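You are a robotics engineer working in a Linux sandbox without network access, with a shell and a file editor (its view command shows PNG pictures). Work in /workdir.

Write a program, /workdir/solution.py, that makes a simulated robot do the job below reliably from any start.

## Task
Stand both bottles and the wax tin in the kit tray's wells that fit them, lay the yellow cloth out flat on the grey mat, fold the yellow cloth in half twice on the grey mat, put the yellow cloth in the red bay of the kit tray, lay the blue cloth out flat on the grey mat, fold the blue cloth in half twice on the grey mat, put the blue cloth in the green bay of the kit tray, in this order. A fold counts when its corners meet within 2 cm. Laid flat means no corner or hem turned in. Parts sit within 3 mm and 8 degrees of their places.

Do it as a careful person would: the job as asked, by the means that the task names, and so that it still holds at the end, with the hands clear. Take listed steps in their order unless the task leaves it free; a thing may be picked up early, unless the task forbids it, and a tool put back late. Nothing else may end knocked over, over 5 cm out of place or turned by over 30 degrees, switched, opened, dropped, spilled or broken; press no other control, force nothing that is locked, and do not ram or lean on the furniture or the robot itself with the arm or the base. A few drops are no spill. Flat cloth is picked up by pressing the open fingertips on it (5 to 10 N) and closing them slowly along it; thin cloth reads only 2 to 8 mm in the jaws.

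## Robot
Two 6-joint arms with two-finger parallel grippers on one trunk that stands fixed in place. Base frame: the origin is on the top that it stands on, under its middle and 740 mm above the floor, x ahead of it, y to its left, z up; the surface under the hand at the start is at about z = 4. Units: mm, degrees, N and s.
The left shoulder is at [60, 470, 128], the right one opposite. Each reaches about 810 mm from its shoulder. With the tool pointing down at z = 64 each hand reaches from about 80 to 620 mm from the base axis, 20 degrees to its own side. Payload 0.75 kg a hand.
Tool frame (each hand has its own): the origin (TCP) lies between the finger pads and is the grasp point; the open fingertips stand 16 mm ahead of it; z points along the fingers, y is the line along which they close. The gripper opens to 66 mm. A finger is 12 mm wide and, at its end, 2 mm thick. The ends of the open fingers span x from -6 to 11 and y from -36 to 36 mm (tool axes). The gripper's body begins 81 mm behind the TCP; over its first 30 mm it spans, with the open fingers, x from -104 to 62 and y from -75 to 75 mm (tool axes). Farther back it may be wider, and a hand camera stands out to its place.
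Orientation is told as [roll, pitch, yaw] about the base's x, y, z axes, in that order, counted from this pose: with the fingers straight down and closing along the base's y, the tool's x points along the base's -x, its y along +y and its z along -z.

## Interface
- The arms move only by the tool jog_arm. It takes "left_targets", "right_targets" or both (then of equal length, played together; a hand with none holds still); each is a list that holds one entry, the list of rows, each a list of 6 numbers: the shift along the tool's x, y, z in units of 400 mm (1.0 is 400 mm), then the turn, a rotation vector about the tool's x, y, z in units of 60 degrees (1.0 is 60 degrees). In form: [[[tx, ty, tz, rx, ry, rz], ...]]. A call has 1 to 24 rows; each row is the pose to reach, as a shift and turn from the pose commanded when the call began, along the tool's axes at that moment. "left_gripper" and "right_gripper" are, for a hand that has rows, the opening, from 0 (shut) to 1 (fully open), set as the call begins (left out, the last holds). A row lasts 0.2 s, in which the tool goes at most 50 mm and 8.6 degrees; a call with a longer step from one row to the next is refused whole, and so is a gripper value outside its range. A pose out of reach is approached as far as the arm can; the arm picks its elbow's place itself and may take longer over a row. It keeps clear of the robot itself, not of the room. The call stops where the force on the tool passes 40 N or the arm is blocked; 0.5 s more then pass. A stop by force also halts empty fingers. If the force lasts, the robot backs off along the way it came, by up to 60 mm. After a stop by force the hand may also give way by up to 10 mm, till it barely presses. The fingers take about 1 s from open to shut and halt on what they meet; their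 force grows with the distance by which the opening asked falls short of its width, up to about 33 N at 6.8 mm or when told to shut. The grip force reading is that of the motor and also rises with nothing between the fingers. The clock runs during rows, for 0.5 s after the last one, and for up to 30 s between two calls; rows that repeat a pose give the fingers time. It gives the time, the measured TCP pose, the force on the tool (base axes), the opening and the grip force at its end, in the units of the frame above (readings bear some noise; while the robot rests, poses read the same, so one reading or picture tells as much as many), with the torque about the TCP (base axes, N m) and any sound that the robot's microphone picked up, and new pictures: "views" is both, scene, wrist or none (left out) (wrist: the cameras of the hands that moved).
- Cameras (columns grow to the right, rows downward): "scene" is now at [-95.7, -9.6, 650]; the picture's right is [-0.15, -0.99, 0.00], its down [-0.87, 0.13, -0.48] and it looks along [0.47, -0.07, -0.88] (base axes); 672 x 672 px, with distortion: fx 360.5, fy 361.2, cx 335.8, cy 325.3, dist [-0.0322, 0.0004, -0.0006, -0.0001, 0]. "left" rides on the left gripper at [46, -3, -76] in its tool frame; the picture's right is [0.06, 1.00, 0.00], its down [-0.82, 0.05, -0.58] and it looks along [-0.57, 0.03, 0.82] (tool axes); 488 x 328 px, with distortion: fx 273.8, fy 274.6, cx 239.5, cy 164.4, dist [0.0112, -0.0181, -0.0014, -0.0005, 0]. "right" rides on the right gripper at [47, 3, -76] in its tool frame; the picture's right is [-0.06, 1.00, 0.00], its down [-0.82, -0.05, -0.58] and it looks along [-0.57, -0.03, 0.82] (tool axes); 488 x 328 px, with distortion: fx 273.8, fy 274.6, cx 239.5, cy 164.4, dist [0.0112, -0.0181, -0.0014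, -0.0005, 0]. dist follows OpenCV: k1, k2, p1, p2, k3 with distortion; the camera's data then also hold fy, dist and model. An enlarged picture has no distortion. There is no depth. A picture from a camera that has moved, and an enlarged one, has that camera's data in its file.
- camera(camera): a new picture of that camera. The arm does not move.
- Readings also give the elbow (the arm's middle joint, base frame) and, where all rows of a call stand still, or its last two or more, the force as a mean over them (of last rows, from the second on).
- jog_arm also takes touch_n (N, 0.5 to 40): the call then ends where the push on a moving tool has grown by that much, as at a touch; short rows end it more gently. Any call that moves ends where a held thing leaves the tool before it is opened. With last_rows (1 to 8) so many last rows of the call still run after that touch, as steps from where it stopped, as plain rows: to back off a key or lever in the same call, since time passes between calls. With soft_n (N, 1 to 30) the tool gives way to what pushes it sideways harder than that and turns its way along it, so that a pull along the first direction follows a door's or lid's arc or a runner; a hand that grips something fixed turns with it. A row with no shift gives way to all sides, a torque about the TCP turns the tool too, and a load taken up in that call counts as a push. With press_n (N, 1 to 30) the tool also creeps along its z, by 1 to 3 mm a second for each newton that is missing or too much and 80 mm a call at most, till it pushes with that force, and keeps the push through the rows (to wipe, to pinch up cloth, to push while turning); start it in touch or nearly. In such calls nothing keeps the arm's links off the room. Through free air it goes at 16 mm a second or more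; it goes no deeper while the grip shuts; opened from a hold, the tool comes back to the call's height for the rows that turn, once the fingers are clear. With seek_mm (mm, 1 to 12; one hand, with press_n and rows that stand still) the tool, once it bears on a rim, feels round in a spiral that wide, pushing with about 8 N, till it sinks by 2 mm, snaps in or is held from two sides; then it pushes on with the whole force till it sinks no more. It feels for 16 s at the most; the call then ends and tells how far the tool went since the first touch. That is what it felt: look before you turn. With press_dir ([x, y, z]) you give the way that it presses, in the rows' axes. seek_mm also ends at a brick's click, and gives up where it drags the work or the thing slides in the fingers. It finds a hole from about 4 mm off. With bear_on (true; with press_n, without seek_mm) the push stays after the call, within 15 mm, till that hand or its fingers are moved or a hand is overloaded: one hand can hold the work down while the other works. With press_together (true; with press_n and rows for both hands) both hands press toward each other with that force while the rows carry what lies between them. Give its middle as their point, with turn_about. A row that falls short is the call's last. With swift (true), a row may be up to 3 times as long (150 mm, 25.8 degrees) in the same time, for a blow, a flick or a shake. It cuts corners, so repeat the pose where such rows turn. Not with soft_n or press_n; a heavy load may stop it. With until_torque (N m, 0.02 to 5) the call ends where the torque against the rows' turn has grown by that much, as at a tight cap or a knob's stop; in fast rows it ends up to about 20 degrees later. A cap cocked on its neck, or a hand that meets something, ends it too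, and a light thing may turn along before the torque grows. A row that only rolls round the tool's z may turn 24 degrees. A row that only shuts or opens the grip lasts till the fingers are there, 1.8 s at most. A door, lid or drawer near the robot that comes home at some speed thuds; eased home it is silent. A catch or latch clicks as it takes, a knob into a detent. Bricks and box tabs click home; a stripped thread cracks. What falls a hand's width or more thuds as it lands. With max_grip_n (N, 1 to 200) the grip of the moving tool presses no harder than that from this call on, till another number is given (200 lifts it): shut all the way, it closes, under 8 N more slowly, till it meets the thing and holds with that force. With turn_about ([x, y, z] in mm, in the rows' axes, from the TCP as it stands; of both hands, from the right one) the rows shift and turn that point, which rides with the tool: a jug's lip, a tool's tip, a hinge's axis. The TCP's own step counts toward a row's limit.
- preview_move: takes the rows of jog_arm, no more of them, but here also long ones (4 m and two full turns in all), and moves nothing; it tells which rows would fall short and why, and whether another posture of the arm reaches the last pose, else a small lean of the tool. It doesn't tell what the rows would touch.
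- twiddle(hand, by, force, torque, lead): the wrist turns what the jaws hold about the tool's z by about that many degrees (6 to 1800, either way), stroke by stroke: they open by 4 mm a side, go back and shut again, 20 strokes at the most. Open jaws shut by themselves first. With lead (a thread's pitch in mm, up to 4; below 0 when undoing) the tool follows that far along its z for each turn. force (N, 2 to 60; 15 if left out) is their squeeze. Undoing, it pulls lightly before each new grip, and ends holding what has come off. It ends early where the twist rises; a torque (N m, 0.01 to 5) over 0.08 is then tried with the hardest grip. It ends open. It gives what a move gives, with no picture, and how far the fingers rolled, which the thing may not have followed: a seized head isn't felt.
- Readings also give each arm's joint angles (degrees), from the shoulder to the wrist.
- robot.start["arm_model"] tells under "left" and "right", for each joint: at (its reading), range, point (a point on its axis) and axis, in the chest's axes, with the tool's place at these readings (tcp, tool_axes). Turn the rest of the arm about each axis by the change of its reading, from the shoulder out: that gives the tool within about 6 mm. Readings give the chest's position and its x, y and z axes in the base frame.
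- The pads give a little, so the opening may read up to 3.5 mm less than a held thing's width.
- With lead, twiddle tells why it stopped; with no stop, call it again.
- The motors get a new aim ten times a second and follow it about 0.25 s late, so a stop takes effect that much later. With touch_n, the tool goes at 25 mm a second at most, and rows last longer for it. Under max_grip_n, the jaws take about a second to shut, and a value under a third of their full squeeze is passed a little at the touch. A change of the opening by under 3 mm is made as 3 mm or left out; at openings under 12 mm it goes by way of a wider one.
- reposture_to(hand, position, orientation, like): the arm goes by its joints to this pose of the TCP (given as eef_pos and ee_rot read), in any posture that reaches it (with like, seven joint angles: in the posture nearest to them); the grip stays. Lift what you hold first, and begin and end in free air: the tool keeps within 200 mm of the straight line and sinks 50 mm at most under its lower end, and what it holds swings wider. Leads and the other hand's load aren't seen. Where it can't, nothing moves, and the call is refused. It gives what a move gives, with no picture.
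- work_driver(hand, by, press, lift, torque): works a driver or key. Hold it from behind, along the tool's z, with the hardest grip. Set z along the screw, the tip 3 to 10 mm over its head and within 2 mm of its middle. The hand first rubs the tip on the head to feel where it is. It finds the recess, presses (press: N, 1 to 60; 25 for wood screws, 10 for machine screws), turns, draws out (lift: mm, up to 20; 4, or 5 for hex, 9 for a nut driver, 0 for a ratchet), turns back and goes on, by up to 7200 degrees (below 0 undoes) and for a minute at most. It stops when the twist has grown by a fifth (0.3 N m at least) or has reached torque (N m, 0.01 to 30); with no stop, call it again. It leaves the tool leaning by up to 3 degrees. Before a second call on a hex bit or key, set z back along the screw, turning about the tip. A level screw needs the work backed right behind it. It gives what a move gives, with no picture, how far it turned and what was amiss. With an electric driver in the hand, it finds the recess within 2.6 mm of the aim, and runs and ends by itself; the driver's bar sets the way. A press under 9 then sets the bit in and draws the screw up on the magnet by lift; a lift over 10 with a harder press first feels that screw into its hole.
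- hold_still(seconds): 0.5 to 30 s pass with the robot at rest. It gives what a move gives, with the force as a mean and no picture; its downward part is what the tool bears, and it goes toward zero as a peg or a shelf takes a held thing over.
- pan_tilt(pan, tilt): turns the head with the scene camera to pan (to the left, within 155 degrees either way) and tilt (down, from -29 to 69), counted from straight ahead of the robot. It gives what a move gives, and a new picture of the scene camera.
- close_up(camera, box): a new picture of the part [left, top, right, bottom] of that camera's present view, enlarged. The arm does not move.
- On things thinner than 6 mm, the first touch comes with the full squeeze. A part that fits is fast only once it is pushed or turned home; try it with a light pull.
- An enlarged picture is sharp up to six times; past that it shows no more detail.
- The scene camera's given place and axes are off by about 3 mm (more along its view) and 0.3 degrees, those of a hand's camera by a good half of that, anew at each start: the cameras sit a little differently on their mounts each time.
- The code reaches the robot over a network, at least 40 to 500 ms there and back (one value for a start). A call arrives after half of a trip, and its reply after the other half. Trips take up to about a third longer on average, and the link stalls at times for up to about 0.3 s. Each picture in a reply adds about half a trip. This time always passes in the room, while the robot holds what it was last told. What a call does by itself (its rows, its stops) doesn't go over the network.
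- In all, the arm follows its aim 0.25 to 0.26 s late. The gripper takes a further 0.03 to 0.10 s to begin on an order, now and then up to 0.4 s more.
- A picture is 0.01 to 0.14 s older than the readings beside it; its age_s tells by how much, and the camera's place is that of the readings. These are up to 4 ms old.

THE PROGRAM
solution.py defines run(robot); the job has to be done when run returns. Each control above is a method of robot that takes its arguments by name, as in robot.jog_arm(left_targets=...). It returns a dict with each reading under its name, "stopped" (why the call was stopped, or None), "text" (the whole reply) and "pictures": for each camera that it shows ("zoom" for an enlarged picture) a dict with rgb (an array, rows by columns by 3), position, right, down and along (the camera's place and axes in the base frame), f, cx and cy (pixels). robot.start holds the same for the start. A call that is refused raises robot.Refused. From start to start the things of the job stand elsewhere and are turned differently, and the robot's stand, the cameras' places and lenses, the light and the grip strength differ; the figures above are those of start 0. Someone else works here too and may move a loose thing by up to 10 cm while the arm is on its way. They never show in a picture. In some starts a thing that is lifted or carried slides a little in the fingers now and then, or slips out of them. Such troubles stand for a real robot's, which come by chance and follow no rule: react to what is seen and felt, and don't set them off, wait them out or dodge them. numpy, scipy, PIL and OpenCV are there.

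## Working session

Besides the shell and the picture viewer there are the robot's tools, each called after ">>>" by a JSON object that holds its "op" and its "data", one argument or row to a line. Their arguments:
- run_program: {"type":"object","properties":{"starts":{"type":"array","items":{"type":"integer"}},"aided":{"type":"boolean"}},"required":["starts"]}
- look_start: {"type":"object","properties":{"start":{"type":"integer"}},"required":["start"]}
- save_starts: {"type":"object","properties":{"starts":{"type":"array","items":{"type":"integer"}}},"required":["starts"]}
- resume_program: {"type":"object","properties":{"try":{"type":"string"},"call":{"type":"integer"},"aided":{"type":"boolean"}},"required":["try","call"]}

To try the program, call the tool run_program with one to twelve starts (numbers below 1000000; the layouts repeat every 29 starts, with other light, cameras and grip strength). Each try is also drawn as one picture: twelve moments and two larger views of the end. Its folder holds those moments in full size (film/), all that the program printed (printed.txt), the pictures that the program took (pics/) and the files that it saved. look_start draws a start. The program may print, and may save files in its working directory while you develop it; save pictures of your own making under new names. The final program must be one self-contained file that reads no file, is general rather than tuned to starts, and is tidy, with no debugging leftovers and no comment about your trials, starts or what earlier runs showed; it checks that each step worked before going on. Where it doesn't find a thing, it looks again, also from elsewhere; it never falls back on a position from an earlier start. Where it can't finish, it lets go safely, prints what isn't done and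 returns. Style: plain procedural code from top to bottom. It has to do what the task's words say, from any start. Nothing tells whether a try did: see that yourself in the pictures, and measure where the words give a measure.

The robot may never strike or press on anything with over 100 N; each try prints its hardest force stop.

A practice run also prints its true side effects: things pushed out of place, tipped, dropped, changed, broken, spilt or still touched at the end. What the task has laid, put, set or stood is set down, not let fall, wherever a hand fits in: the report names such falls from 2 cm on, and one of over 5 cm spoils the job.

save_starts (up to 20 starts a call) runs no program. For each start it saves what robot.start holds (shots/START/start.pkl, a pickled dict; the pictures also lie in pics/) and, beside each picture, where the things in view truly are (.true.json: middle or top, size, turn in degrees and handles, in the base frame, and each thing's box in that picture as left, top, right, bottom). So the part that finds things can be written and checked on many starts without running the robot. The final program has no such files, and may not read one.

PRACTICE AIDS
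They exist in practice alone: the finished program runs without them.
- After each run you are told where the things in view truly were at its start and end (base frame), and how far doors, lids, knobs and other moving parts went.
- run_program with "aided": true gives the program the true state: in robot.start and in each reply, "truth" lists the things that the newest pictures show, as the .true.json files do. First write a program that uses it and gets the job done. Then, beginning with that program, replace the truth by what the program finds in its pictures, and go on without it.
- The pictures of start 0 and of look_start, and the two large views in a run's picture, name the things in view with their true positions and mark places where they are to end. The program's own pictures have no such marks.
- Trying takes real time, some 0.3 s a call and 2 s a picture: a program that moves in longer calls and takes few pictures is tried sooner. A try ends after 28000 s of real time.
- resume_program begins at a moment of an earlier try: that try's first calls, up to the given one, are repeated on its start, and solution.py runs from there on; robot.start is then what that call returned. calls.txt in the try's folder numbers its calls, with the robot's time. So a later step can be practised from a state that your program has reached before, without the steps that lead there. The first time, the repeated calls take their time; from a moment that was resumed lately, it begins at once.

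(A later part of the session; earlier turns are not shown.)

```bash
cd /workdir; cat src/p4_cloth.py src/p5_hold.py
```

```text
# ---------------------------------------------------------------- seeing cloth

CLOTH_SIZE = {"yellow": 253.0, "blue": 253.0}


def region_mask(camera, corners):
    """The pixels that show the inside of a polygon."""
    border = np.vstack([np.linspace(a, b, 12) for a, b in zip(corners, np.roll(corners, -1, 0))])
    mask = np.zeros(camera["rgb"].shape[:2], np.uint8)
    return cv2.fillPoly(mask, [project(camera, border).round().astype(np.int32)], 1) > 0


def free_table():
    """The table to the left of the tray."""
    near, far = placed([[-TRAY_SIZE[0] / 2, TRAY_SIZE[1] / 2 + 4], [TRAY_SIZE[0] / 2, TRAY_SIZE[1] / 2 + 4]], state["tray"])
    return np.insert([[10, near[1]], near, far, [745, far[1]], [745, 560], [10, 560]], 2, 0, 1)


def cloth_mask(camera, colour, region):
    _, hue, saturation, value = balanced(camera)
    if colour == "yellow":
        mask = (hue > 34) & (hue < 85) & (saturation > 0.24) & (value > 0.15)
    else:
        mask = (hue > 195) & (hue < 240) & (saturation > 0.22) & (value > 0.12)
    return biggest(opened(mask & region_mask(camera, region), 3))


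def cloth_shape(camera, colour, z, region):
    """The cloth's outline at height z (anticlockwise, a point each mm), its area and its tips; None if unseen."""
    mask = cloth_mask(camera, colour, region)
    if mask.sum() < 300:
        return None
    contour = max(cv2.findContours(mask.astype(np.uint8), cv2.RETR_EXTERNAL, cv2.CHAIN_APPROX_NONE)[0], key=len)
    ring = on_plane(camera, gaussian_filter1d(contour[:, 0].astype(float), 1.2, axis=0, mode="wrap"), z)[:, :2]
    area = cv2.contourArea(ring.astype(np.float32), True)
    ring = ring[::1 if area > 0 else -1]
    ring = np.vstack([ring, ring[:1]])
    walked = np.r_[0, np.cumsum(np.linalg.norm(np.diff(ring, axis=0), axis=1))]
    outline = np.stack([np.interp(np.arange(walked[-1]), walked, ring[:, k]) for k in (0, 1)], 1)
    light = cv2.GaussianBlur(camera["rgb"].astype(np.float32).mean(2), (0, 0), 1.5)
    shape = {"outline": outline, "area": abs(area), "middle": on_plane(camera, np.argwhere(mask)[::7, ::-1], z).mean(0)[:2]}
    shape["tips"] = find_tips(outline, lambda points: sample(light, project(camera, np.insert(points, 2, z, -1))))
    return shape


def fit_line(points):
    """A point on the best line through the points, its way from the first to the last, and the scatter."""
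    middle = points.mean(0)
    _, spread, axes = np.linalg.svd(points - middle, full_matrices=False)
    return middle, axes[0] * np.sign(axes[0] @ (points[-1] - points[0])), spread[1] / np.sqrt(len(points))


def cross(a, b):
    return a[..., 0] * b[..., 1] - a[..., 1] * b[..., 0]


def crossing(first, second):
    return first[0] + first[1] * cross(second[0] - first[0], second[1]) / (cross(first[1], second[1]) + 1e-9)


def find_tips(outline, light_at):
    """The pointed places of an outline. Each is rated by how much it looks like a corner of one flat layer."""
    ahead, behind = np.roll(outline, -16, 0) - outline, np.roll(outline, 16, 0) - outline
    angles = np.degrees(np.arctan2(cross(ahead, behind), (ahead * behind).sum(1))) % 360
    tips = []
    for index in np.flatnonzero((angles == minimum_filter1d(angles, 25, mode="wrap")) & (angles < 140)):
        sides = [fit_line(outline.take(index + way * np.arange(5, 28), 0, mode="wrap")) for way in (1, -1)]
        place, angle = outline[index], (heading(sides[1][1]) - heading(sides[0][1])) % 360
        blunt = distance(crossing(*sides), place)
        spokes = toward(heading(sides[0][1]) + angle * np.linspace(0.18, 0.82, 9)).T
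        light = light_at(place + np.arange(9, 34, 2)[:, None, None] * spokes)
        uneven = np.std(light) / np.mean(light)
        flaws = [(angle - 90) / 16, max(blunt - 1.2, 0) / 1.6, (sides[0][2] + sides[1][2]) / 1.2, uneven / 0.05]
        tips.append({"place": place, "index": index, "angle": angle, "sides": [side[1] for side in sides], "flaws": flaws,
                     "inward": toward(heading(sides[0][1]) + angle / 2), "clean": 1 / (1 + np.sum(np.square(flaws)) / 2)})
    return tips


def quadrilateral(outline):
    """The corners (near left, near right, far right, far left) where the outline's four main sides cross."""
    corners = cv2.boxPoints(cv2.minAreaRect(outline.astype(np.float32))).astype(float)
    corners = corners[np.argsort([(heading(corner - corners.mean(0)) - 90) % 360 for corner in corners])]
    for band in (30, 12, 5):
        lines = []
        for a, b in zip(corners, np.roll(corners, -1, 0)):
            along, off = (outline - a) @ unit(b - a) / distance(a, b), cross(unit(b - a), outline - a)
            near = np.flatnonzero((np.abs(along - 0.5) < 0.38) & (np.abs(off) < band))
            lines.append(fit_line(outline[near[np.argsort(along[near])]]) if len(near) > 20 else (a, unit(b - a)))
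        corners = np.array([crossing(lines[k - 1], lines[k]) for k in range(4)])
    return corners


def squared_up(shape):
    """Add to a shape its quadrilateral, the sides' lengths, and how far the outline strays from corners and sides."""
    corners, outline = quadrilateral(shape["outline"]), shape["outline"]
    ends = list(zip(corners, np.roll(corners, -1, 0)))
    off = np.min([cross(unit(b - a), outline - a) for a, b in ends], 0)
    from_corners = np.linalg.norm(outline[:, None] - corners, axis=2)
    return dict(shape, corners=corners, sides=np.array([distance(a, b) for a, b in ends]), missing=from_corners.min(0),
                ragged=np.abs(off[from_corners.min(1) > 25]).max(initial=0))


def see_cloth(colour, lift=1.5):
    """The shape of a cloth that lies on the table, from an enlarged picture."""
    park(*HANDS)
    for _ in range(3):
        rough = cloth_shape(scene_picture(), colour, MAT_TOP, free_table())
        if rough:
            camera = scene_zoom(np.insert(rough["outline"], 2, MAT_TOP, 1))
            shape = cloth_shape(camera, colour, surface(rough["middle"]) + lift, free_table())
            if shape and shape["area"] > 0.1 * CLOTH_SIZE[colour] ** 2:
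                report(colour, squared_up(shape))
                return squared_up(shape)
    raise GiveUp(f"the {colour} cloth was not found")


# ---------------------------------------------------------------- holding cloth

HAND_BOXES = np.array([[[-20, -36, -45], [15, 36, 16]], [[-45, -62, -81], [68, 62, -45]],
                       [[-45, -75, -135], [68, 75, -81]], [[-122, -28, -150], [-45, 28, -81]],
                       [[-50, -50, -240], [50, 50, -135]]], float)
HAND_POINTS = np.vstack([np.stack(np.meshgrid(*np.linspace(*box, 4).T), -1).reshape(-1, 3) for box in HAND_BOXES])
OPTION = {}


def clearance(poses):
    """Room between the two grippers."""
    room = []
    for a, b in ((poses["left"], poses["right"]), (poses["right"], poses["left"])):
        points = ((HAND_POINTS @ axes_of(a).T + a[:3] - b[:3]) @ axes_of(b))[:, None]
        outside = np.maximum(np.maximum(HAND_BOXES[:, 0] - points, points - HAND_BOXES[:, 1]), 0)
        room.append(np.linalg.norm(outside, axis=2).min())
    return min(room)


def surface(place):
    """Height of the top under a place: the mat or the table."""
    mat = state["mat"]
    local = turn_z(-mat[2])[:2, :2] @ (np.asarray(place)[:2] - mat[:2])
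    return MAT_TOP if np.abs(local).max() < MAT_SIZE / 2 else 0.0


def tip_pose(point, yaw, lean=(0.0, 0.0)):
    """The pose whose fingertips are at point."""
    p = pose(point, point[2], yaw, lean)
    return shifted(p, -TIP * axes_of(p)[:, 2])


def tip_of(p):
    return p[:3] + TIP * axes_of(p)[:, 2]


def holding_pose(hand, point, yaw, tilt=(0.0, 0.0), least=0):
    """Fingertips at point and leaning by tilt, and away from the shoulder no more than the reach asks."""
    out = outward(hand, point)
    ways = [(lean, share) for lean in range(least, 76, 3) for share in (1, 0.85, 0.7, 0.5, 0.25, 0)[:6 if np.any(tilt) else 1]]
    for lean, share in sorted(ways, key=lambda way: way[0] - 30 * way[1]):
        p = tip_pose(point, np.clip(yaw, out - 160, out + 160), lean * toward(out) + share * np.array(tilt))
        if reachable(hand, p, 14) and (HAND_POINTS[64:] @ axes_of(p)[2]).min() + p[2] > 16:
            return p
    raise Setback("out of reach")


def holding_poses(points, yaws, tilts=None):
    """Poses for the hands, leaning apart as far as they need."""
    for least in range(0, 46, 5):
        poses = {hand: holding_pose(hand, points[hand], yaws[hand], tilts[hand] if tilts else (0, 0), least) for hand in points}
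        if len(poses) == 1 or clearance(poses) > 20:
            return poses
    raise Setback("no room for both hands")


def pinch_pose(hand, place, yaw, least=0):
    """Both fingertips level on the top at place, or None if that is out of reach."""
    out = outward(hand, place)
    yaw = out + wrap(yaw - out)
    way = toward(yaw) * np.sign(toward(yaw) @ toward(out))
    for lean in range(least, 41, 4):
        slant = np.sin(np.radians(lean))
        p = tip_pose(np.r_[place[:2] + 12 * slant * way, surface(place) + 6 * slant], yaw, lean * way)
        if reachable(hand, p, 14) and reachable(hand, shifted(p, [0, 0, 70]), 4):
            return p
    return None


def press(hands, rows, gaps=None, force=5, **options):
    stay(hands, rows, gaps, press_n=force, **options)


def descend(poses, heights, **options):
    """Come down over the poses by way of these heights, making up for the joints' lag on each leg."""
    for height in heights:
        for hand in poses:
            resync(hand)
        move({hand: shifted(p, [0, 0, height]) for hand, p in poses.items()}, pace=max(8, height * 1.5), **(options if height == heights[-1] else {}))


def jaw_line(p, inward):
    """The level direction along which the jaws close, counted the way that inward points."""
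    line = unit(axes_of(p)[:2, 1])
    return line * np.sign(line @ inward)


def holds(hands):
    return all(gap(hand) > 0.55 for hand in hands)


def touch_down(poses, heights, force):
    """Come down on the poses until the fingertips press with that force."""
    descend(poses, heights + (-5,))
    for rows in (3, 2):
        press(poses, rows, force=force)


def pinch(poses, widths, inwards):
    """Press the open fingertips on the cloth; the inner one pins it while the outer one sweeps its edge up.

    A hand that feels nothing bites deeper. Returns by how much.
    """
    inwards = {hand: jaw_line(p, inwards[hand]) for hand, p in poses.items()}
    poses = {hand: shifted(p, np.r_[0, 0, 0, 0, 1.5 * inwards[hand]]) for hand, p in poses.items()}
    travel({hand: shifted(p, [0, 0, 70]) for hand, p in poses.items()}, widths)
    deeper, empty = dict.fromkeys(poses, 0), list(poses)
    for more in (0, 8, 16):
        wider = {hand: min(widths[hand] + more, FULL_GAP) for hand in empty}
        if more:
            press(empty, 2, wider)
            rise(empty, 30)
        touch_down({hand: shifted(poses[hand], more / 2 * inwards[hand]) for hand in empty}, (14,) if more else (32, 14), 7)
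        follow({hand: [shifted(state["aim"][hand], np.r_[(wider[hand] / 2 + 3) * inwards[hand], -2] * share * OPTION["scoop"]) for share in (0.7, 1, 1)]
                for hand in empty}, dict.fromkeys(empty, 0), press_n=7)
        stay(empty, 2, dict.fromkeys(empty, 0))
        deeper.update(dict.fromkeys(empty, more))
        empty = [hand for hand in empty if not holds([hand])]
        print("   PINCH", more, [(hand[0], gap(hand), state["reply"][hand + "_gripper_force"]) for hand in poses])
        if not empty:
            return deeper
    raise Setback("the cloth was not caught")


def carry(*steps, **options):
    """Move the hands that hold cloth through steps, each of which holds a pose for each hand."""
    stopped = move({hand: [step[hand] for step in steps] for hand in steps[0]}, **options)
    if stopped or not all(gap(hand) > 0.15 for hand in steps[0]):
        raise Setback(stopped or "the cloth slipped out")


def raised(poses, by):
    return {hand: shifted(p, [0, 0, by]) for hand, p in poses.items()}


def rise(hands, by=80):
    move({hand: shifted(state["aim"][hand], [0, 0, by]) for hand in hands}, pace=20)


def let_go():
    """Lower what the hands still hold, open them and draw them up."""
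    for hand in HANDS:
        resync(hand)
    for hand in HANDS:
        point, p = tip_of(where(hand)), where(hand)
        if holds([hand]) and gap(hand) < 14 and point[2] > 45:
            move({hand: shifted(p, [0, 0, 40 - point[2]])}, pace=25)
    stay(HANDS, 3, dict.fromkeys(HANDS, 30))
    move({hand: at_height(state["aim"][hand], max(state["aim"][hand][2], 140)) for hand in HANDS}, pace=25)


def glide(poses, by, legs):
    """Shift the hands from the poses, leg by leg, so that the soft joints keep their height."""
    for leg in range(legs):
        for hand in poses:
            resync(hand)
        move({hand: shifted(p, by[hand] * (leg + 1) / legs) for hand, p in poses.items()}, pace=8)


def set_down(poses, inwards, stroke):
    """Bring the held edges down to their poses, open the jaws a little and slide them off outwards."""
    descend(poses, (8, 0))
    stay(poses, 2, dict.fromkeys(poses, 14))
    glide(poses, {hand: -(stroke + 8) * jaw_line(p, inwards[hand]) for hand, p in poses.items()}, 3)
    rise(poses, 70)


def flat_pinch(hand, place, line):
    """The handiest pose with both fingertips on the top at place and the jaws along line."""
    ways = [p for p in (pinch_pose(hand, place, heading(line) + turn) for turn in (90, -90)) if p is not None]
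    if not ways:
        raise Setback("out of reach")
    return min(ways, key=lambda p: abs(p[3] - outward(hand, place)))


def smooth_out(hand, corner, inward, far, how):
    """Pin the cloth far inside a corner with one finger, and stroke the corner flat with the other."""
    p = flat_pinch(hand, corner + far * inward, inward)
    travel({hand: shifted(p, [0, 0, 70])}, {hand: 0})
    descend({hand: p}, (25, -2))
    press([hand], 3, force=3)
    if how == "hover":
        glide({hand: at_height(p, where(hand)[2] + 5)}, {hand: -(far + 6) * inward}, int(far / 18) + 1)
    else:
        wide = min(far + 4, FULL_GAP)
        follow({hand: [shifted(state["aim"][hand], -wide / 2 * share * inward) for share in (0.3, 0.6, 0.9, 1, 1)]}, {hand: wide}, press_n=3)
    rise([hand], 70)


def slide(shape, by):
    """Press a closed fingertip of each hand on the flat cloth and draw it along."""
    ahead = shape["corners"].mean(0) + [85 * by[0] / np.abs(by).sum(), 0]
    places = {hand: ahead + [0, 100 * SIDE[hand]] for hand in HANDS}
    poses = {hand: flat_pinch(hand, places[hand], [0, 1]) for hand in HANDS}
    travel(raised(poses, 60), dict.fromkeys(poses, 0))
    touch_down(poses, (20,), 3)
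    move({hand: shifted(state["aim"][hand], by + 4 * unit(by)) for hand in poses}, pace=8, press_n=3)
    rise(poses, 60)


def pull_taut():
    """Draw the hands apart until the cloth between them is taut. Returns how far apart the fingertips then are."""
    for hand in ("left", "right", "left"):
        before = where(hand)
        apart = axes_of(state["aim"][hand]).T @ [0, SIDE[hand], 0]
        stay([hand], 14, press_n=2, press_dir=apart.round(4).tolist())
        if distance(before, where(hand)) < 25:
            break
    return distance(*[tip_of(where(hand)) for hand in HANDS])
```

```bash
cd /workdir; cat src/p6_spread.py src/p7_fold.py; cat dev/e14.py dev/log1.py
```

```text
# ---------------------------------------------------------------- spreading a cloth

def bite_of(tip):
    """How far inside and outside a tip the two fingers come down."""
    return tip.get("bite") or (34.0, 9.0)


def corner_pinches(hand, tip):
    """The ways in which a hand can pinch a tip of the cloth, as (cost, pose), best first."""
    bite = bite_of(tip)
    place = tip["place"] + tip["inward"] * (bite[0] - bite[1]) / 2
    ways = []
    for skew in (0, 25, -25, 50, -50):
        for yaw in heading(tip["inward"]) + skew + np.array([90, -90]):
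            for least in (0, 8, 16, 24):
                p = pinch_pose(hand, place, yaw, least)
                if p is not None and off_tray(place + np.outer([-1, 1], toward(yaw + 90)) * sum(bite) / 2).min() > 14:
                    ways.append((abs(skew) / 25 + np.linalg.norm(p[4:]) / 30 + abs(p[3] - outward(hand, place)) / 200, p))
    return sorted(ways, key=lambda way: way[0])


def landing_yaw(hand, p, inward, turn, way):
    """The yaw that lays a corner, pinched at p, with its other face up, once the cloth is turned and faces way along x."""
    facing_way = turn + wrap(heading([way, 0]) - heading(jaw_line(p, inward)) - turn)
    return p[3] + facing_way + 45 * way * SIDE[hand]


def pair_pinch(tips, middle):
    """The cost, the poses at which the hands pinch their tips together, and the yaws at which they lay them; or None."""
    across = tips["left"]["place"] - tips["right"]["place"]
    turn, way = wrap(90 - heading(across)), np.sign(cross(middle - tips["right"]["place"], across))
    ways = {hand: [] for hand in HANDS}
    for hand in HANDS:
        for cost, p in corner_pinches(hand, tips[hand]):
            yaw = landing_yaw(hand, p, tips[hand]["inward"], turn, way)
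            twist = abs(yaw - outward(hand, state["mat"][:2] + [0, 110 * SIDE[hand]]))
            if twist < 135:
                ways[hand].append((cost + twist / 400, p, yaw))
    for left, right in sorted(((a, b) for a in ways["left"] for b in ways["right"]), key=lambda pair: pair[0][0] ** 2 + pair[1][0] ** 2)[:300]:
        poses = {"left": left[1], "right": right[1]}
        closed = {hand: shifted(p, 18 * jaw_line(p, tips[hand]["inward"])) for hand, p in poses.items()}
        if clearance(closed) > 10 and clearance(poses) > 10:
            return {"cost": left[0] + right[0], "tips": tips, "turn": turn, "way": way,
                    "poses": poses, "yaws": {"left": left[2], "right": right[2]}}
    return None


def pair_merit(a, b, size, round_trip):
    """How likely two tips are neighbouring corners of the cloth."""
    far, way = distance(a["place"], b["place"]), unit(b["place"] - a["place"])
    facing_each_other = min(max(side @ way for side in a["sides"]), max(-side @ way for side in b["sides"]))
    merit = a["clean"] * b["clean"] * (0.5 + 0.5 * np.clip((facing_each_other - 0.7) / 0.25, 0, 1))
    walk = abs(wrap(a["index"] - b["index"], round_trip))
    return merit * (0.2 if far > 1.08 * size else np.interp(walk / size, [0.7, 0.92], [0.2, 1]))


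def best_pair(shape, tips, size):
    """The best way to take two tips together, with its merit; or None."""
    pairs = [(pair_merit(a, b, size, len(shape["outline"])), a, b) for a in tips for b in tips
             if a["place"][1] - b["place"][1] > -0.25 * distance(a["place"], b["place"]) and distance(a["place"], b["place"]) > 100]
    best = None
    for merit, a, b in sorted(pairs, key=lambda pair: -pair[0])[:10]:
        if best and best["merit"] > merit:
            break
        plan = pair_pinch({"left": a, "right": b}, shape["middle"])
        if plan and (not best or merit / (1 + plan["cost"] / 4) > best["merit"]):
            best = dict(plan, merit=merit / (1 + plan["cost"] / 4))
    return best


def corner_tips(shape):
    """The corners of a shape's quadrilateral as tips."""
    corners, tips = shape["corners"], []
    for k, corner in enumerate(corners):
        sides = [unit(corners[k - 3] - corner), unit(corners[k - 1] - corner)]
        tips.append({"place": corner, "sides": sides, "inward": unit(sum(sides)), "clean": 1 / (1 + (shape["missing"][k] / 20) ** 2),
                     "index": np.linalg.norm(shape["outline"] - corner, axis=1).argmin()})
    return tips


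def hang_and_trail(shape, size):
    """Lift the cloth by one tip so that it falls open, and draw it out across the mat."""
    options = [(tip["clean"] / (1 + cost / 4), hand, tip, p) for tip in shape["tips"] for hand in HANDS
               for cost, p in corner_pinches(hand, tip)[:1]]
    if not options:
        raise GiveUp("the cloth is out of reach")
    _, hand, tip, p = max(options, key=lambda option: option[0])
    pinch({hand: p}, {hand: sum(bite_of(tip))}, {hand: tip["inward"]})
    mat = state["mat"]
    tail, head = (np.array([215, -110]), np.array([370, 190])) if hand == "left" else (np.array([220, 170]), mat[:2] + [70, -120])
    yaw = outward(hand, head) + wrap(p[3] + heading(head - tail) - heading(jaw_line(p, tip["inward"])) - outward(hand, head))
    yaw = np.clip(yaw, outward(hand, head) - 130, outward(hand, head) + 130)
    long = 1.36 * size
    carry({hand: shifted(p, [0, 0, 60])}, {hand: holding_pose(hand, [*(0.8 * p[:2] + 0.2 * tail), long], (p[3] + yaw) / 2)},
          {hand: holding_pose(hand, [*tail, long + 20], yaw)}, pace=30, rest=3)
    tilt = OPTION["lay"] * unit(tail - head)
    carry(*[{hand: holding_pose(hand, [*(tail + share * (head - tail)), z], yaw, share * tilt)}
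            for share, z in ((0.2, long - 70), (0.75, 70), (1, 30))], pace=25)
    set_down({hand: holding_pose(hand, [*head, surface(head) + 9], yaw, tilt)}, {hand: unit(tail - head)}, bite_of(tip)[0])
    return [(head + 20 * unit(head - tail), tip["clean"])]


def pinch_pair(plan):
    return pinch(plan["poses"], {hand: sum(bite_of(plan["tips"][hand])) for hand in HANDS}, {hand: plan["tips"][hand]["inward"] for hand in HANDS})


def lay_middle():
    mat = state["mat"]
    return np.array([min(mat[0], 376), np.clip(-45, mat[1] - 22, mat[1] + 12)])


def stretch_and_lay(plan, size):
    """Lift the cloth by two tips, stretch it between the hands and draw it down on the mat, over the mat's edge."""
    pinch_pair(plan)
    mat, poses, turn, way = state["mat"], plan["poses"], plan["turn"], plan["way"]
    ends = {hand: tip_of(state["aim"][hand])[:2] for hand in HANDS}
    between, span = (ends["left"] + ends["right"]) / 2, distance(*ends.values())

    def both(middle, z, apart, share=1.0):
        half = apart / 2 * toward(90 - (1 - share) * turn)
        return holding_poses({hand: np.r_[middle + SIDE[hand] * half, z] for hand in HANDS},
                             {hand: poses[hand][3] + share * (plan["yaws"][hand] - poses[hand][3]) for hand in HANDS})

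    over, high = np.array([np.clip(mat[0], 300, 360), mat[1]]), size + 30
    carry(*[both(between + share * (over - between), z, span - 16, share)
              for share, z in ((0, 90), (0.25, 190), (0.5, high - 20), (0.75, high), (1, high))], pace=30)
    taut = pull_taut() - 4
    span, middle = min(taut, size - 20), lay_middle()
    inset = np.clip((size - span) / 2, 15, 30)
    start = np.array([max(mat[0] - way * (MAT_SIZE / 2 + 55), 135), middle[1]])
    end = middle + [way * (size / 2 - inset - 4), 0]
    print("   SPAN", round(taut), "way", way, [gap(hand) for hand in HANDS])
    carry(both(start - [way * 15, 0], high, span), pace=25, rest=3)
    places = {hand: end + [0, SIDE[hand] * span / 2] for hand in HANDS}
    inwards = {hand: unit([-way, -SIDE[hand]]) for hand in HANDS}
    downs = holding_poses({hand: np.r_[places[hand], MAT_TOP + 9] for hand in HANDS}, plan["yaws"],
                          {hand: OPTION["lay"] * inwards[hand] for hand in HANDS})
    carry(*[both(start + [way * far, 0], z, span) for far, z in ((0, size - 10), (50, size - 45), (110, size - 95))],
            both(end - [way * 70, 0], 65, span), raised(downs, 16), pace=20)
    set_down(downs, inwards, 1.4 * inset)
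    return [(places[hand] - 25 * inwards[hand], plan["tips"][hand]["clean"] * (1 if size - 80 < taut < size + 10 else 0.4)) for hand in HANDS]


def on_mat(points, margin=0.0):
    mat = state["mat"]
    return np.abs((np.asarray(points) - mat[:2]) @ turn_z(mat[2])[:2, :2]).max() < MAT_SIZE / 2 - margin


def nearly_flat(shape, size):
    return np.abs(shape["sides"] / size - 1).max() < 0.08 and shape["area"] > 0.88 * size ** 2


def lies_flat(shape, size):
    return (np.abs(shape["sides"] / size - 1).max() < 0.03 and shape["ragged"] < 8 and shape["missing"].max() < 14
            and on_mat(shape["corners"]))


def spread(colour, rounds=8):
    size, known = CLOTH_SIZE[colour], []
    for _ in range(rounds):
        shape = see_cloth(colour)
        if nearly_flat(shape, size):
            return shape
        for tip in shape["tips"]:
            tip["clean"] = max([tip["clean"]] + [0.7 * clean for place, clean in known if distance(place, tip["place"]) < 30])
        pair = best_pair(shape, shape["tips"], size)
        print("   PAIR", pair and ([t["place"].round().tolist() for t in pair["tips"].values()], round(pair["merit"], 3)))
        try:
            known = stretch_and_lay(pair, size) if pair and (known or pair["merit"] > 0.1) else hang_and_trail(shape, size)
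        except (Setback, state["robot"].Refused) as trouble:
            print("   SETBACK", trouble)
            let_go()
            known = []
    return see_cloth(colour)


# ---------------------------------------------------------------- folding and stowing a cloth

def swing(start, end, share):
    """The point on a fold's arc."""
    along, up = (1 - np.cos(np.pi * share)) / 2, np.sin(np.pi * share)
    return np.r_[start + along * (end - start), MAT_TOP + 0.42 * distance(start, end) * up]


def edge_at(shape, place, inward):
    """Where the outline crosses the line through place along inward."""
    offset = shape["outline"] - place
    near = (np.abs(cross(inward, offset)) < 6) & (np.abs(offset @ inward) < 30)
    return place + inward * np.median(offset[near] @ inward) if near.any() else place


def fold_over(starts, ends, pinches, yaws, inwards, tilt, z, stroke):
    """Swing the held edges from starts to ends, tip the fingers back so that the edges lie forward, and let go."""
    def poses_at(share, points):
        turns = {hand: share * (yaws[hand] - p[3]) for hand, p in pinches.items()}
        return holding_poses(points, {hand: p[3] + turns[hand] for hand, p in pinches.items()},
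                             {hand: turn_z(turns[hand])[:2, :2] @ p[4:] + tilt * np.clip(2 * share - 0.5, 0, 1) * inwards[hand]
                              for hand, p in pinches.items()})

    arc = [poses_at(share, {hand: swing(starts[hand], ends[hand], share) for hand in pinches})
           for share in (0.12, 0.25, 0.37, 0.5, 0.63, 0.75)]
    downs = poses_at(1, {hand: np.r_[ends[hand], z] for hand in pinches})
    carry(*arc, raised(downs, 18), pace=15, views="wrist")
    held_state()
    set_down(downs, inwards, stroke)


def fold_across(shape):
    """Lay the far corners on the near ones, with both hands."""
    corners = corner_tips(shape)
    depth = OPTION["depth"]
    tips = {"left": dict(corners[3], bite=(depth, 9)), "right": dict(corners[2], bite=(depth, 9))}
    goals = {"left": corners[0], "right": corners[1]}
    plan = pair_pinch(tips, shape["middle"])
    if plan is None:
        raise Setback("the far corners are out of reach")
    deeper = pinch_pair(plan)
    starts, ends = ({hand: side[hand]["place"] + (depth + deeper[hand]) * side[hand]["inward"] for hand in HANDS} for side in (tips, goals))
    fold_over(starts, ends, plan["poses"], plan["yaws"], {hand: goals[hand]["inward"] for hand in HANDS}, OPTION["fold"], MAT_TOP + 11, depth)


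def scoop(edge, inward, depth, yaw=None):
    """Take all layers of an edge with the right hand. Returns its pose, and the place of the cloth that it pins."""
    place = edge + inward * (depth - 8) / 2
    p = flat_pinch("right", place, inward) if yaw is None else pinch_pose("right", place, yaw)
    deeper = pinch({"right": p}, {"right": depth + 8}, {"right": inward})["right"]
    return p, edge + (depth + deeper) * inward


def fold_along(shape):
    """Lay one end of the folded cloth on its other end."""
    near_left, near_right, far_right, far_left = shape["corners"]
    share = OPTION["share"]
    start, end = near_right + share * (far_right - near_right), near_left + share * (far_left - near_left)
    if OPTION["tilt"]:
        start, end = end, start
    way = unit(end - start)
    p, held = scoop(edge_at(shape, start, way), way, 28)
    depth = (held - start) @ way
    fold_over({"right": held}, {"right": end - depth * way}, {"right": p}, {"right": p[3]}, {"right": -way}, OPTION["tilt"],
              MAT_TOP + (14 if OPTION["tilt"] else 12), depth)


def stow(shape, felt):
    """Take the folded cloth by its spine and draw it into its bay."""
    near_left, near_right, far_right, far_left = shape["corners"]
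    a, b = (far_left, near_left) if OPTION["tilt"] else (near_right, far_right)
    inward, tray = toward(heading(b - a) + 90), state["tray"]
    p, held = scoop(edge_at(shape, (a + b) / 2, inward), inward, 34, heading(inward) - 90)
    back = toward(tray[2] + 90)
    end = placed(BAYS[felt], tray) - back * ((shape["corners"].mean(0) - held) @ inward + 8)
    yaw = heading(back) - 90
    if OPTION["tilt"]:
        hung = shape["corners"].mean(0)
        route = [(np.r_[held + 15 * inward, 60], p[3]), (np.r_[hung, 135], p[3]), (np.r_[end + 250 * back, 135], yaw), (np.r_[end + 180 * back, 75], yaw)]
    else:
        route = [(np.r_[held - 10 * inward, 50], p[3]), (np.r_[end + 180 * back, 72], yaw)]
    carry(*[{"right": holding_pose("right", *step)} for step in route], pace=20)
    scene_zoom(np.insert([end + 300 * back, end - 50 * back], 2, 0, 1))
    resync("right")
    down = facing("right", tip_pose(np.r_[end, TRAY_FLOOR + 12], yaw, -10 * back))
    carry({"right": holding_pose("right", np.r_[end + 60 * back, 66], yaw)}, raised({"right": down}, 20), pace=15)
    set_down({"right": down}, {"right": back}, 12)
def see_stowed(colour,felt):
    park(*HANDS); locate_tray(); b=placed(BAYS[felt],state['tray'])
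    scene_zoom(square_of(np.r_[b,0],BAY_SIZE,5)); t=truth(colour+' cloth')
    print('   STOWED',gaps_of(colour),own(colour)[:,2],t['lies_open'],(np.array(t['corners'])[:,:2]+state['shift'][:2]-b).round().tolist(),t['top_z'])
def corners(colour,shape):
    print('   CORNERS',own(colour).round().astype(int).tolist(),shape['corners'].round().astype(int).tolist())
def do_cloth(colour,felt,k):
    size=CLOTH_SIZE[colour]; state['colour']=colour; locate_tray()
    shape=spread(colour,6)
    if not nearly_flat(shape,size): return
    for i in range(4):
        if corner_looks(colour,shape)[i][0] in 'UX' or corner_looks(colour,shape)[i][3]>13:
            t=corner_tips(shape)[i]; print('   IRON',i); smooth_out(('left','right','right','left')[i],t['place'],t['inward'],44,OPTION['iron']); shape=see_cloth(colour)
    by=lay_middle()-shape['corners'].mean(0)
    if not on_mat(shape['corners'],4) or np.abs(by).max()>14:
        print('   SLIDE',by); slide(shape,by); shape=see_cloth(colour); print('   SLID',lay_middle()-shape['corners'].mean(0))
    print('   FOLD1'); fold_across(shape)
    shape=see_cloth(colour,3); corners(colour,shape)
    print('   FOLD2'); fold_along(shape)
    shape=see_cloth(colour,5); corners(colour,shape)
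    ends=(1,2) if OPTION['tilt'] else (0,3)
    if not OPTION['tilt'] or gaps_of(colour)[-1]>20:
        for i in ends[::-1]:
            t=corner_tips(shape)[i]; smooth_out('right' if OPTION['tilt'] else 'left',t['place'],t['inward'],66,OPTION['iron'])
        shape=see_cloth(colour,5); corners(colour,shape)
    print('   STOW'); locate_tray(); stow(shape,felt); see_stowed(colour,felt)
def run(robot):
    setup(robot); k=which(robot)
    for n,(colour,felt) in enumerate((('yellow',RED),('blue',GREEN))):
        tilt,share=((30,.45),(0,.5),(30,.3),(18,.45),(0,.3),(30,.45))[(k+3*n)%6]
        OPTION.update(lay=(30,18)[(k//2+n)%2],depth=(26,32)[(k//3+n)%2],fold=(30,18)[(k//4+n)%2],tilt=tilt,share=share,scoop=(1,1,0)[(k+n)%3],iron=('hover','pin')[(k//6+n)%2])
        print('   CASE',k,colour,' '.join(f'{a}={b}' for a,b in OPTION.items()))
        try: do_cloth(colour,felt,k)
        except (GiveUp,Setback,robot.Refused) as e: print('   GIVEUP',e); let_go()
def corner_looks(colour,shape):
    c=own(colour); o=shape['outline']; n=len(o); out=[]
    for i in range(4):
        j=int(np.argmin([distance(p,shape['corners'][i]) for p in c])); eye=state['scene']['position']; q=(eye+(c[j]-eye)*(5.5-eye[2])/(c[j,2]-eye[2]))[:2]
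        k=np.linalg.norm(o-q,axis=1).argmin()
        a=min(np.degrees(np.arccos(np.clip(unit(o[(m+9)%n]-o[m%n])@unit(o[(m-9)%n]-o[m%n]),-1,1))) for m in range(k-3,k+4)); d=distance(o[k],q); z=c[j,2]-surface(c[j])
        out.append(('X' if (a>138 or d>=5) and z<9 else 'U' if (a>125 or d>=5) and z>=9 else 'm' if a>118 else 'o',round(a),round(d),round(z),j))
    return out
def gaps_of(colour):
    c=own(colour); return sorted(round(float(np.linalg.norm(c[i]-c[j]))) for i in range(4) for j in range(i))
def report(colour,shape):
    t=truth(colour+' cloth')
    if not t: print('   SEEN',colour,'area %.2f'%(shape['area']/CLOTH_SIZE[colour]**2),shape['sides'].round(),shape['missing'].round(),round(shape['ragged'])); return
    print('   SEEN',colour,'area %.2f'%(shape['area']/CLOTH_SIZE[colour]**2),shape['sides'].round(),shape['missing'].round(),'rag %.0f'%shape['ragged'],'|',t['lies_open'],'top',t['top_z'],
          ' '.join('%s%d/%d/%d'%c[:4] for c in corner_looks(colour,shape)) if t['lies_open']>0.85 else 'D%s z%s'%(gaps_of(colour),own(colour)[:,2]))
def held_state():
    c=own(state['colour'])
    print('   HOLD',[(h[0],gap(h),(c[np.argmin(np.linalg.norm(c-tip_of(where(h)),axis=1))]-tip_of(where(h))).round().tolist()) for h in HANDS if where(h)[2]<200],c[:,2])
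```

```bash
cd /workdir; cat dev/g.sh; ls runs | tail -30; for s in 6 7 8 9 10 11; do d=$(ls -d runs/021*/*$s 2>/dev/null | head -1); done; ls runs/021* | head -20
```

```text
#!/bin/bash
# g.sh run pattern
for r in $(ls -d /workdir/runs/$1_* | sort -V); do echo "== ${r##*_}"; grep -E "$2" $r/log.txt | sed 's/^ *//; s/\. / /g; s/\.\]/]/g; s/  */ /g; s/\[ /[/g' | cut -c1-${3:-170}; done
019_start4
019_start5
019_start6
019_start7
019_start8
019_start9
020_start12
020_start13
020_start14
020_start15
020_start16
020_start17
020_start18
020_start19
020_start20
020_start21
020_start22
020_start23
021_start0
021_start1
021_start10
021_start11
021_start2
021_start3
021_start4
021_start5
021_start6
021_start7
021_start8
021_start9
runs/021_start0:
calls.txt
film
film.png
log.pkl
log.txt
pics
printed.txt
solution.py

runs/021_start1:
calls.txt
film
film.png
log.pkl
log.txt
pics
printed.txt
solution.py
```

```bash
cd /workdir; cat dev/keys.py dev/resume.py dev/common.py dev/build.sh dev/a.py dev/sp.py dev/sim.py
```

```text
KEYS=[[347.8, 53.5, 211.3], [346.4, 64.4, 211.3], [343.7, 75.5, 211.2], [347.6, 57.9, 211.0], [344.8, 71.9, 211.5], [341.5, 86.9, 211.5], [338.0, 98.7, 211.7], [350.3, 39.3, 210.7], [276.6, 81.3, 274.7], [344.7, 72.7, 211.5], [349.5, 44.7, 211.5], [343.6, 76.1, 235.1], [343.2, 80.1, 211.8], [339.6, 95.1, 257.7], [342.3, 85.5, 211.0], [342.8, 78.4, 211.7], [338.8, 99.3, 254.4], [338.4, 96.8, 212.0], [288.9, 5.4, 211.2], [339.9, 93.2, 211.7], [340.8, 89.8, 211.7], [335.4, 108.7, 212.0], [350.1, 43.6, 211.3], [281.3, 61.4, 266.7], [288.4, 0.8, 211.1], [341.8, 86.4, 212.1], [341.4, 87.4, 211.6], [287.6, 15.2, 211.0], [346.5, 64.1, 211.3], [347.7, 55.8, 210.9], [341.3, 89.1, 211.9], [343.9, 74.8, 211.1], [346.3, 67.0, 211.9], [342.3, 82.0, 211.4], [341.7, 85.6,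 211.9], [336.4, 105.7, 254.9], [352.1, 27.9, 211.0], [336.5, 104.1, 251.3], [346.5, 65.1, 211.6], [339.0, 95.9, 211.9]]
RESUME={}
def setup(robot):
    if robot.start['time']>0:
        key=min(RESUME,key=lambda k:abs(k[0]-robot.start['time'])+abs(k[1]-robot.start['left_eef_pos'][0]))
        state.update(RESUME[key],robot=robot,reply=robot.start); state['resumed']={k:state[k] for k in('mount','scene')}
        for h in HANDS: resync(h)
        print('   RESUMED',state['case'],key,robot.start['time']); return
    wake(robot); park(*HANDS); survey()
    for h in HANDS[::-1]: calibrate_hand(h)
    state['shift']=np.r_[state['mat'][:2]-truth('grey mat')['top'][:2],0]
def which(robot):
    key=[round(v,1) for v in robot.start['left_eef_pos']]
    return KEYS.index(key) if key in KEYS else 0
def own(colour): return np.array(truth(colour+' cloth')['own_corners'])+state['shift']
#!/bin/bash
# build.sh [experiment]  -> solution.py with harness
cd /workdir
if [ -n "$1" ]; then cat $(ls src/p*.py | grep -v p9_) "$@" dev/harness.py > solution.py; else cat src/p*.py dev/harness.py > solution.py; fi
python3 -m py_compile solution.py && rm -rf __pycache__; date
python3 dev/check.py
import sys; sys.path.insert(0,'/workdir/dev')
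from tips import *
# a.py run fname cols size [starts]: the first see_cloth zoom after each stretch of calls under fname
n,name,cols,S=sys.argv[1],sys.argv[2].split(','),int(sys.argv[3]),int(sys.argv[4]); starts=sys.argv[5:]
ims=[]
for r in runs(n):
    s=r.split('start')[-1]
    if starts and s not in starts: continue
    L=log(r); on=False
    for i,d in enumerate(L):
        if any(x in d['stack'] for x in name) and 'see_cloth' not in d['stack'] and d['what']=='jog_arm': on=[x for x in name if x in d['stack']][-1]
        if on and 'zoom' in d['pictures'] and ('see_cloth' in d['stack'] or 'see_stowed' in d['stack']):
            cam,st=cam_of(d); state.update(st); shift=st.get('shift',np.zeros(3))
            im=draw(cam,None,true_of(L,i,st.get('colour','yellow')+' cloth'),shift,5.5)
            ims.append(label(cv2.resize(im,(S,S),interpolation=cv2.INTER_AREA),f'{s} #{i} {on[:9]}')); on=False
show(ims,cols)
import sys; sys.path.insert(0,'/workdir/dev')
from tips import *
# sp.py run size start:colour ...: the spread's rounds, with the places pinched next
n,S=sys.argv[1],int(sys.argv[2]); cols=int(os.environ.get('COLS',7)); ims=[]
for case in sys.argv[3:]:
    s,col=case[:-1],{'y':'yellow','b':'blue'}[case[-1]]
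    r=[r for r in runs(n) if r.split('start')[-1]==s][0]; L=log(r); row=[]
    for i,d in enumerate(L):
        if 'zoom' in d['pictures'] and 'see_cloth' in d['stack'] and 'spread' in d['stack']:
            cam,st=cam_of(d); state.update(st)
            if st.get('colour')!=col: continue
            sh=cloth_shape(cam,col,5.5,free_table()); im=draw(cam,sh,true_of(L,i,col+' cloth'),st.get('shift',np.zeros(3)),5.5); what=''
            for e in L[i+1:]:
                if 'see_cloth' in e['stack']: break
                if 'touch_down' in e['stack'] and 'press' in e['stack']:
                    state['reply']=e; what=[x for x in e['stack'] if x in('hang_and_trail','stretch_and_lay')][:1]
                    for h in HANDS:
                        if h+'_targets' in e['args']:
                            p=where(h); g=gap(h)/2*axes_of(p)[:,1]; a,b=[tuple(int(v) for v in project(cam,tip_of(p)+k*g)) for k in(1,-1)]; cv2.line(im,a,b,(0,255,0) if h=='left' else (255,0,0),5)
                    break
            row.append(label(cv2.resize(im,(S,S),interpolation=cv2.INTER_AREA),f'{case} #{i} {what and what[0][:4]}'))
    row=row[:cols]; ims+=row+[row[0]*0]*(-len(row)%cols) if not os.environ.get('PACK') else row
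show(ims,cols)
# dry run of planning functions on a logged state
import sys; sys.path.insert(0,'/workdir/dev')
from load import *
exec(open('/workdir/solution.py').read().split('# ======== dev harness')[0])
L=log(runs(20)[int(sys.argv[1])]); i=[i for i,d in enumerate(L) if 'do_cloth' in d['stack']][0]
state.update(pickle.loads(L[i-1]['state'])); state['reply']=[d for d in L[:i] if d['what']=='jog_arm'][-1]
import time
class R:
    rows=0
    def jog_arm(s,**kw):
        r=dict(state['reply'],stopped=None)
        for h in HANDS:
            if h+'_targets' in kw:
                rows=np.array([[0]*6]+kw[h+'_targets'][0]); st=np.linalg.norm(np.diff(rows[:,:3],axis=0),axis=1).max()*400
                rot=Rotation.from_rotvec(rows[:,3:]*60,degrees=True); tu=np.degrees((rot[:-1].inv()*rot[1:]).magnitude()).max()
                assert st<50 and tu<8.6,(st,tu)
                p,a=state['command'][h]; r[h+'_eef_pos']=p+a@rows[-1,:3]*400; r[h+'_ee_rot']=Rotation.from_matrix(a@rot[-1].as_matrix()@FINGERS_DOWN).as_euler('xyz',degrees=True); r[h+'_finger_gap']=1.5; r[h+'_gripper_force']=30
                n=len(rows)-1
        old=state['reply']; state['reply']=r; P={h:where(h) for h in HANDS}; state['reply']=old; s.rows+=n
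        s.worst=min(s.worst,clearance(P)); s.bad+=[(h,P[h].round()) for h in HANDS if not reachable(h,P[h],0)]
        return r
state['robot']=R(); held_state=lambda:0
def square(mid,turn=0,half=(126.5,126.5)):
    c=placed(np.array([[-1,1],[-1,-1],[1,-1],[1,1]])*half,np.r_[mid,turn]); o=np.vstack([np.linspace(a,b,int(distance(a,b)),endpoint=False) for a,b in zip(c,np.roll(c,-1,0))])
    return squared_up({'outline':o,'middle':np.array(mid,float),'area':253.**2})
def attempt(name,f):
    r=state['robot']; r.worst=999; r.bad=[]; r.rows=0; t=time.time()
    try: f()
    except Setback as e: _p('SETBACK',e)
    park(*HANDS); _p(name,'clear %.0f'%r.worst,'rows',r.rows,'cpu %.1f'%(time.time()-t),r.bad[:2])
_p=print; print=lambda *a:0; scene_zoom=lambda *a:0
if __name__=='__main__':
  for h in HANDS: resync(h)
  m=lay_middle(); sh=square(m,5); T=corner_tips(sh); _p(state['mat'])
  OPTION.update(lay=30,depth=32,fold=30,tilt=30,share=.45,scoop=1)
  for I in ((3,2),(0,1)):
        plan=pair_pinch({'left':T[I[0]],'right':T[I[1]]},sh['middle'])
        attempt(('lay',I),lambda:stretch_and_lay(plan,253))
  for t in T: attempt('hang',lambda:hang_and_trail({'tips':[t]},253))
  attempt('fold',lambda:fold_across(sh))
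  for by in ((20,5),(-3,-20)): attempt('slide',lambda:slide(sh,np.array(by,float)))
  for i in range(4): attempt('iron',lambda:smooth_out(('left','right','right','left')[i],T[i]['place'],T[i]['inward'],44,'pin'))
  for tilt in (0,30):
    OPTION['tilt']=tilt
    attempt('fold2',lambda:fold_along(square(m-[62,-8],3,(63,126))))
    pk=square(m+[-62,-62 if tilt else 62],3,(63,63)); t=corner_tips(pk)
    for i in ((1,2) if tilt else (0,3)): attempt('iron',lambda:smooth_out('right' if tilt else 'left',t[i]['place'],t[i]['inward'],66,'hover'))
    for felt in (RED,GREEN): attempt('stow',lambda:stow(pk,felt))
```

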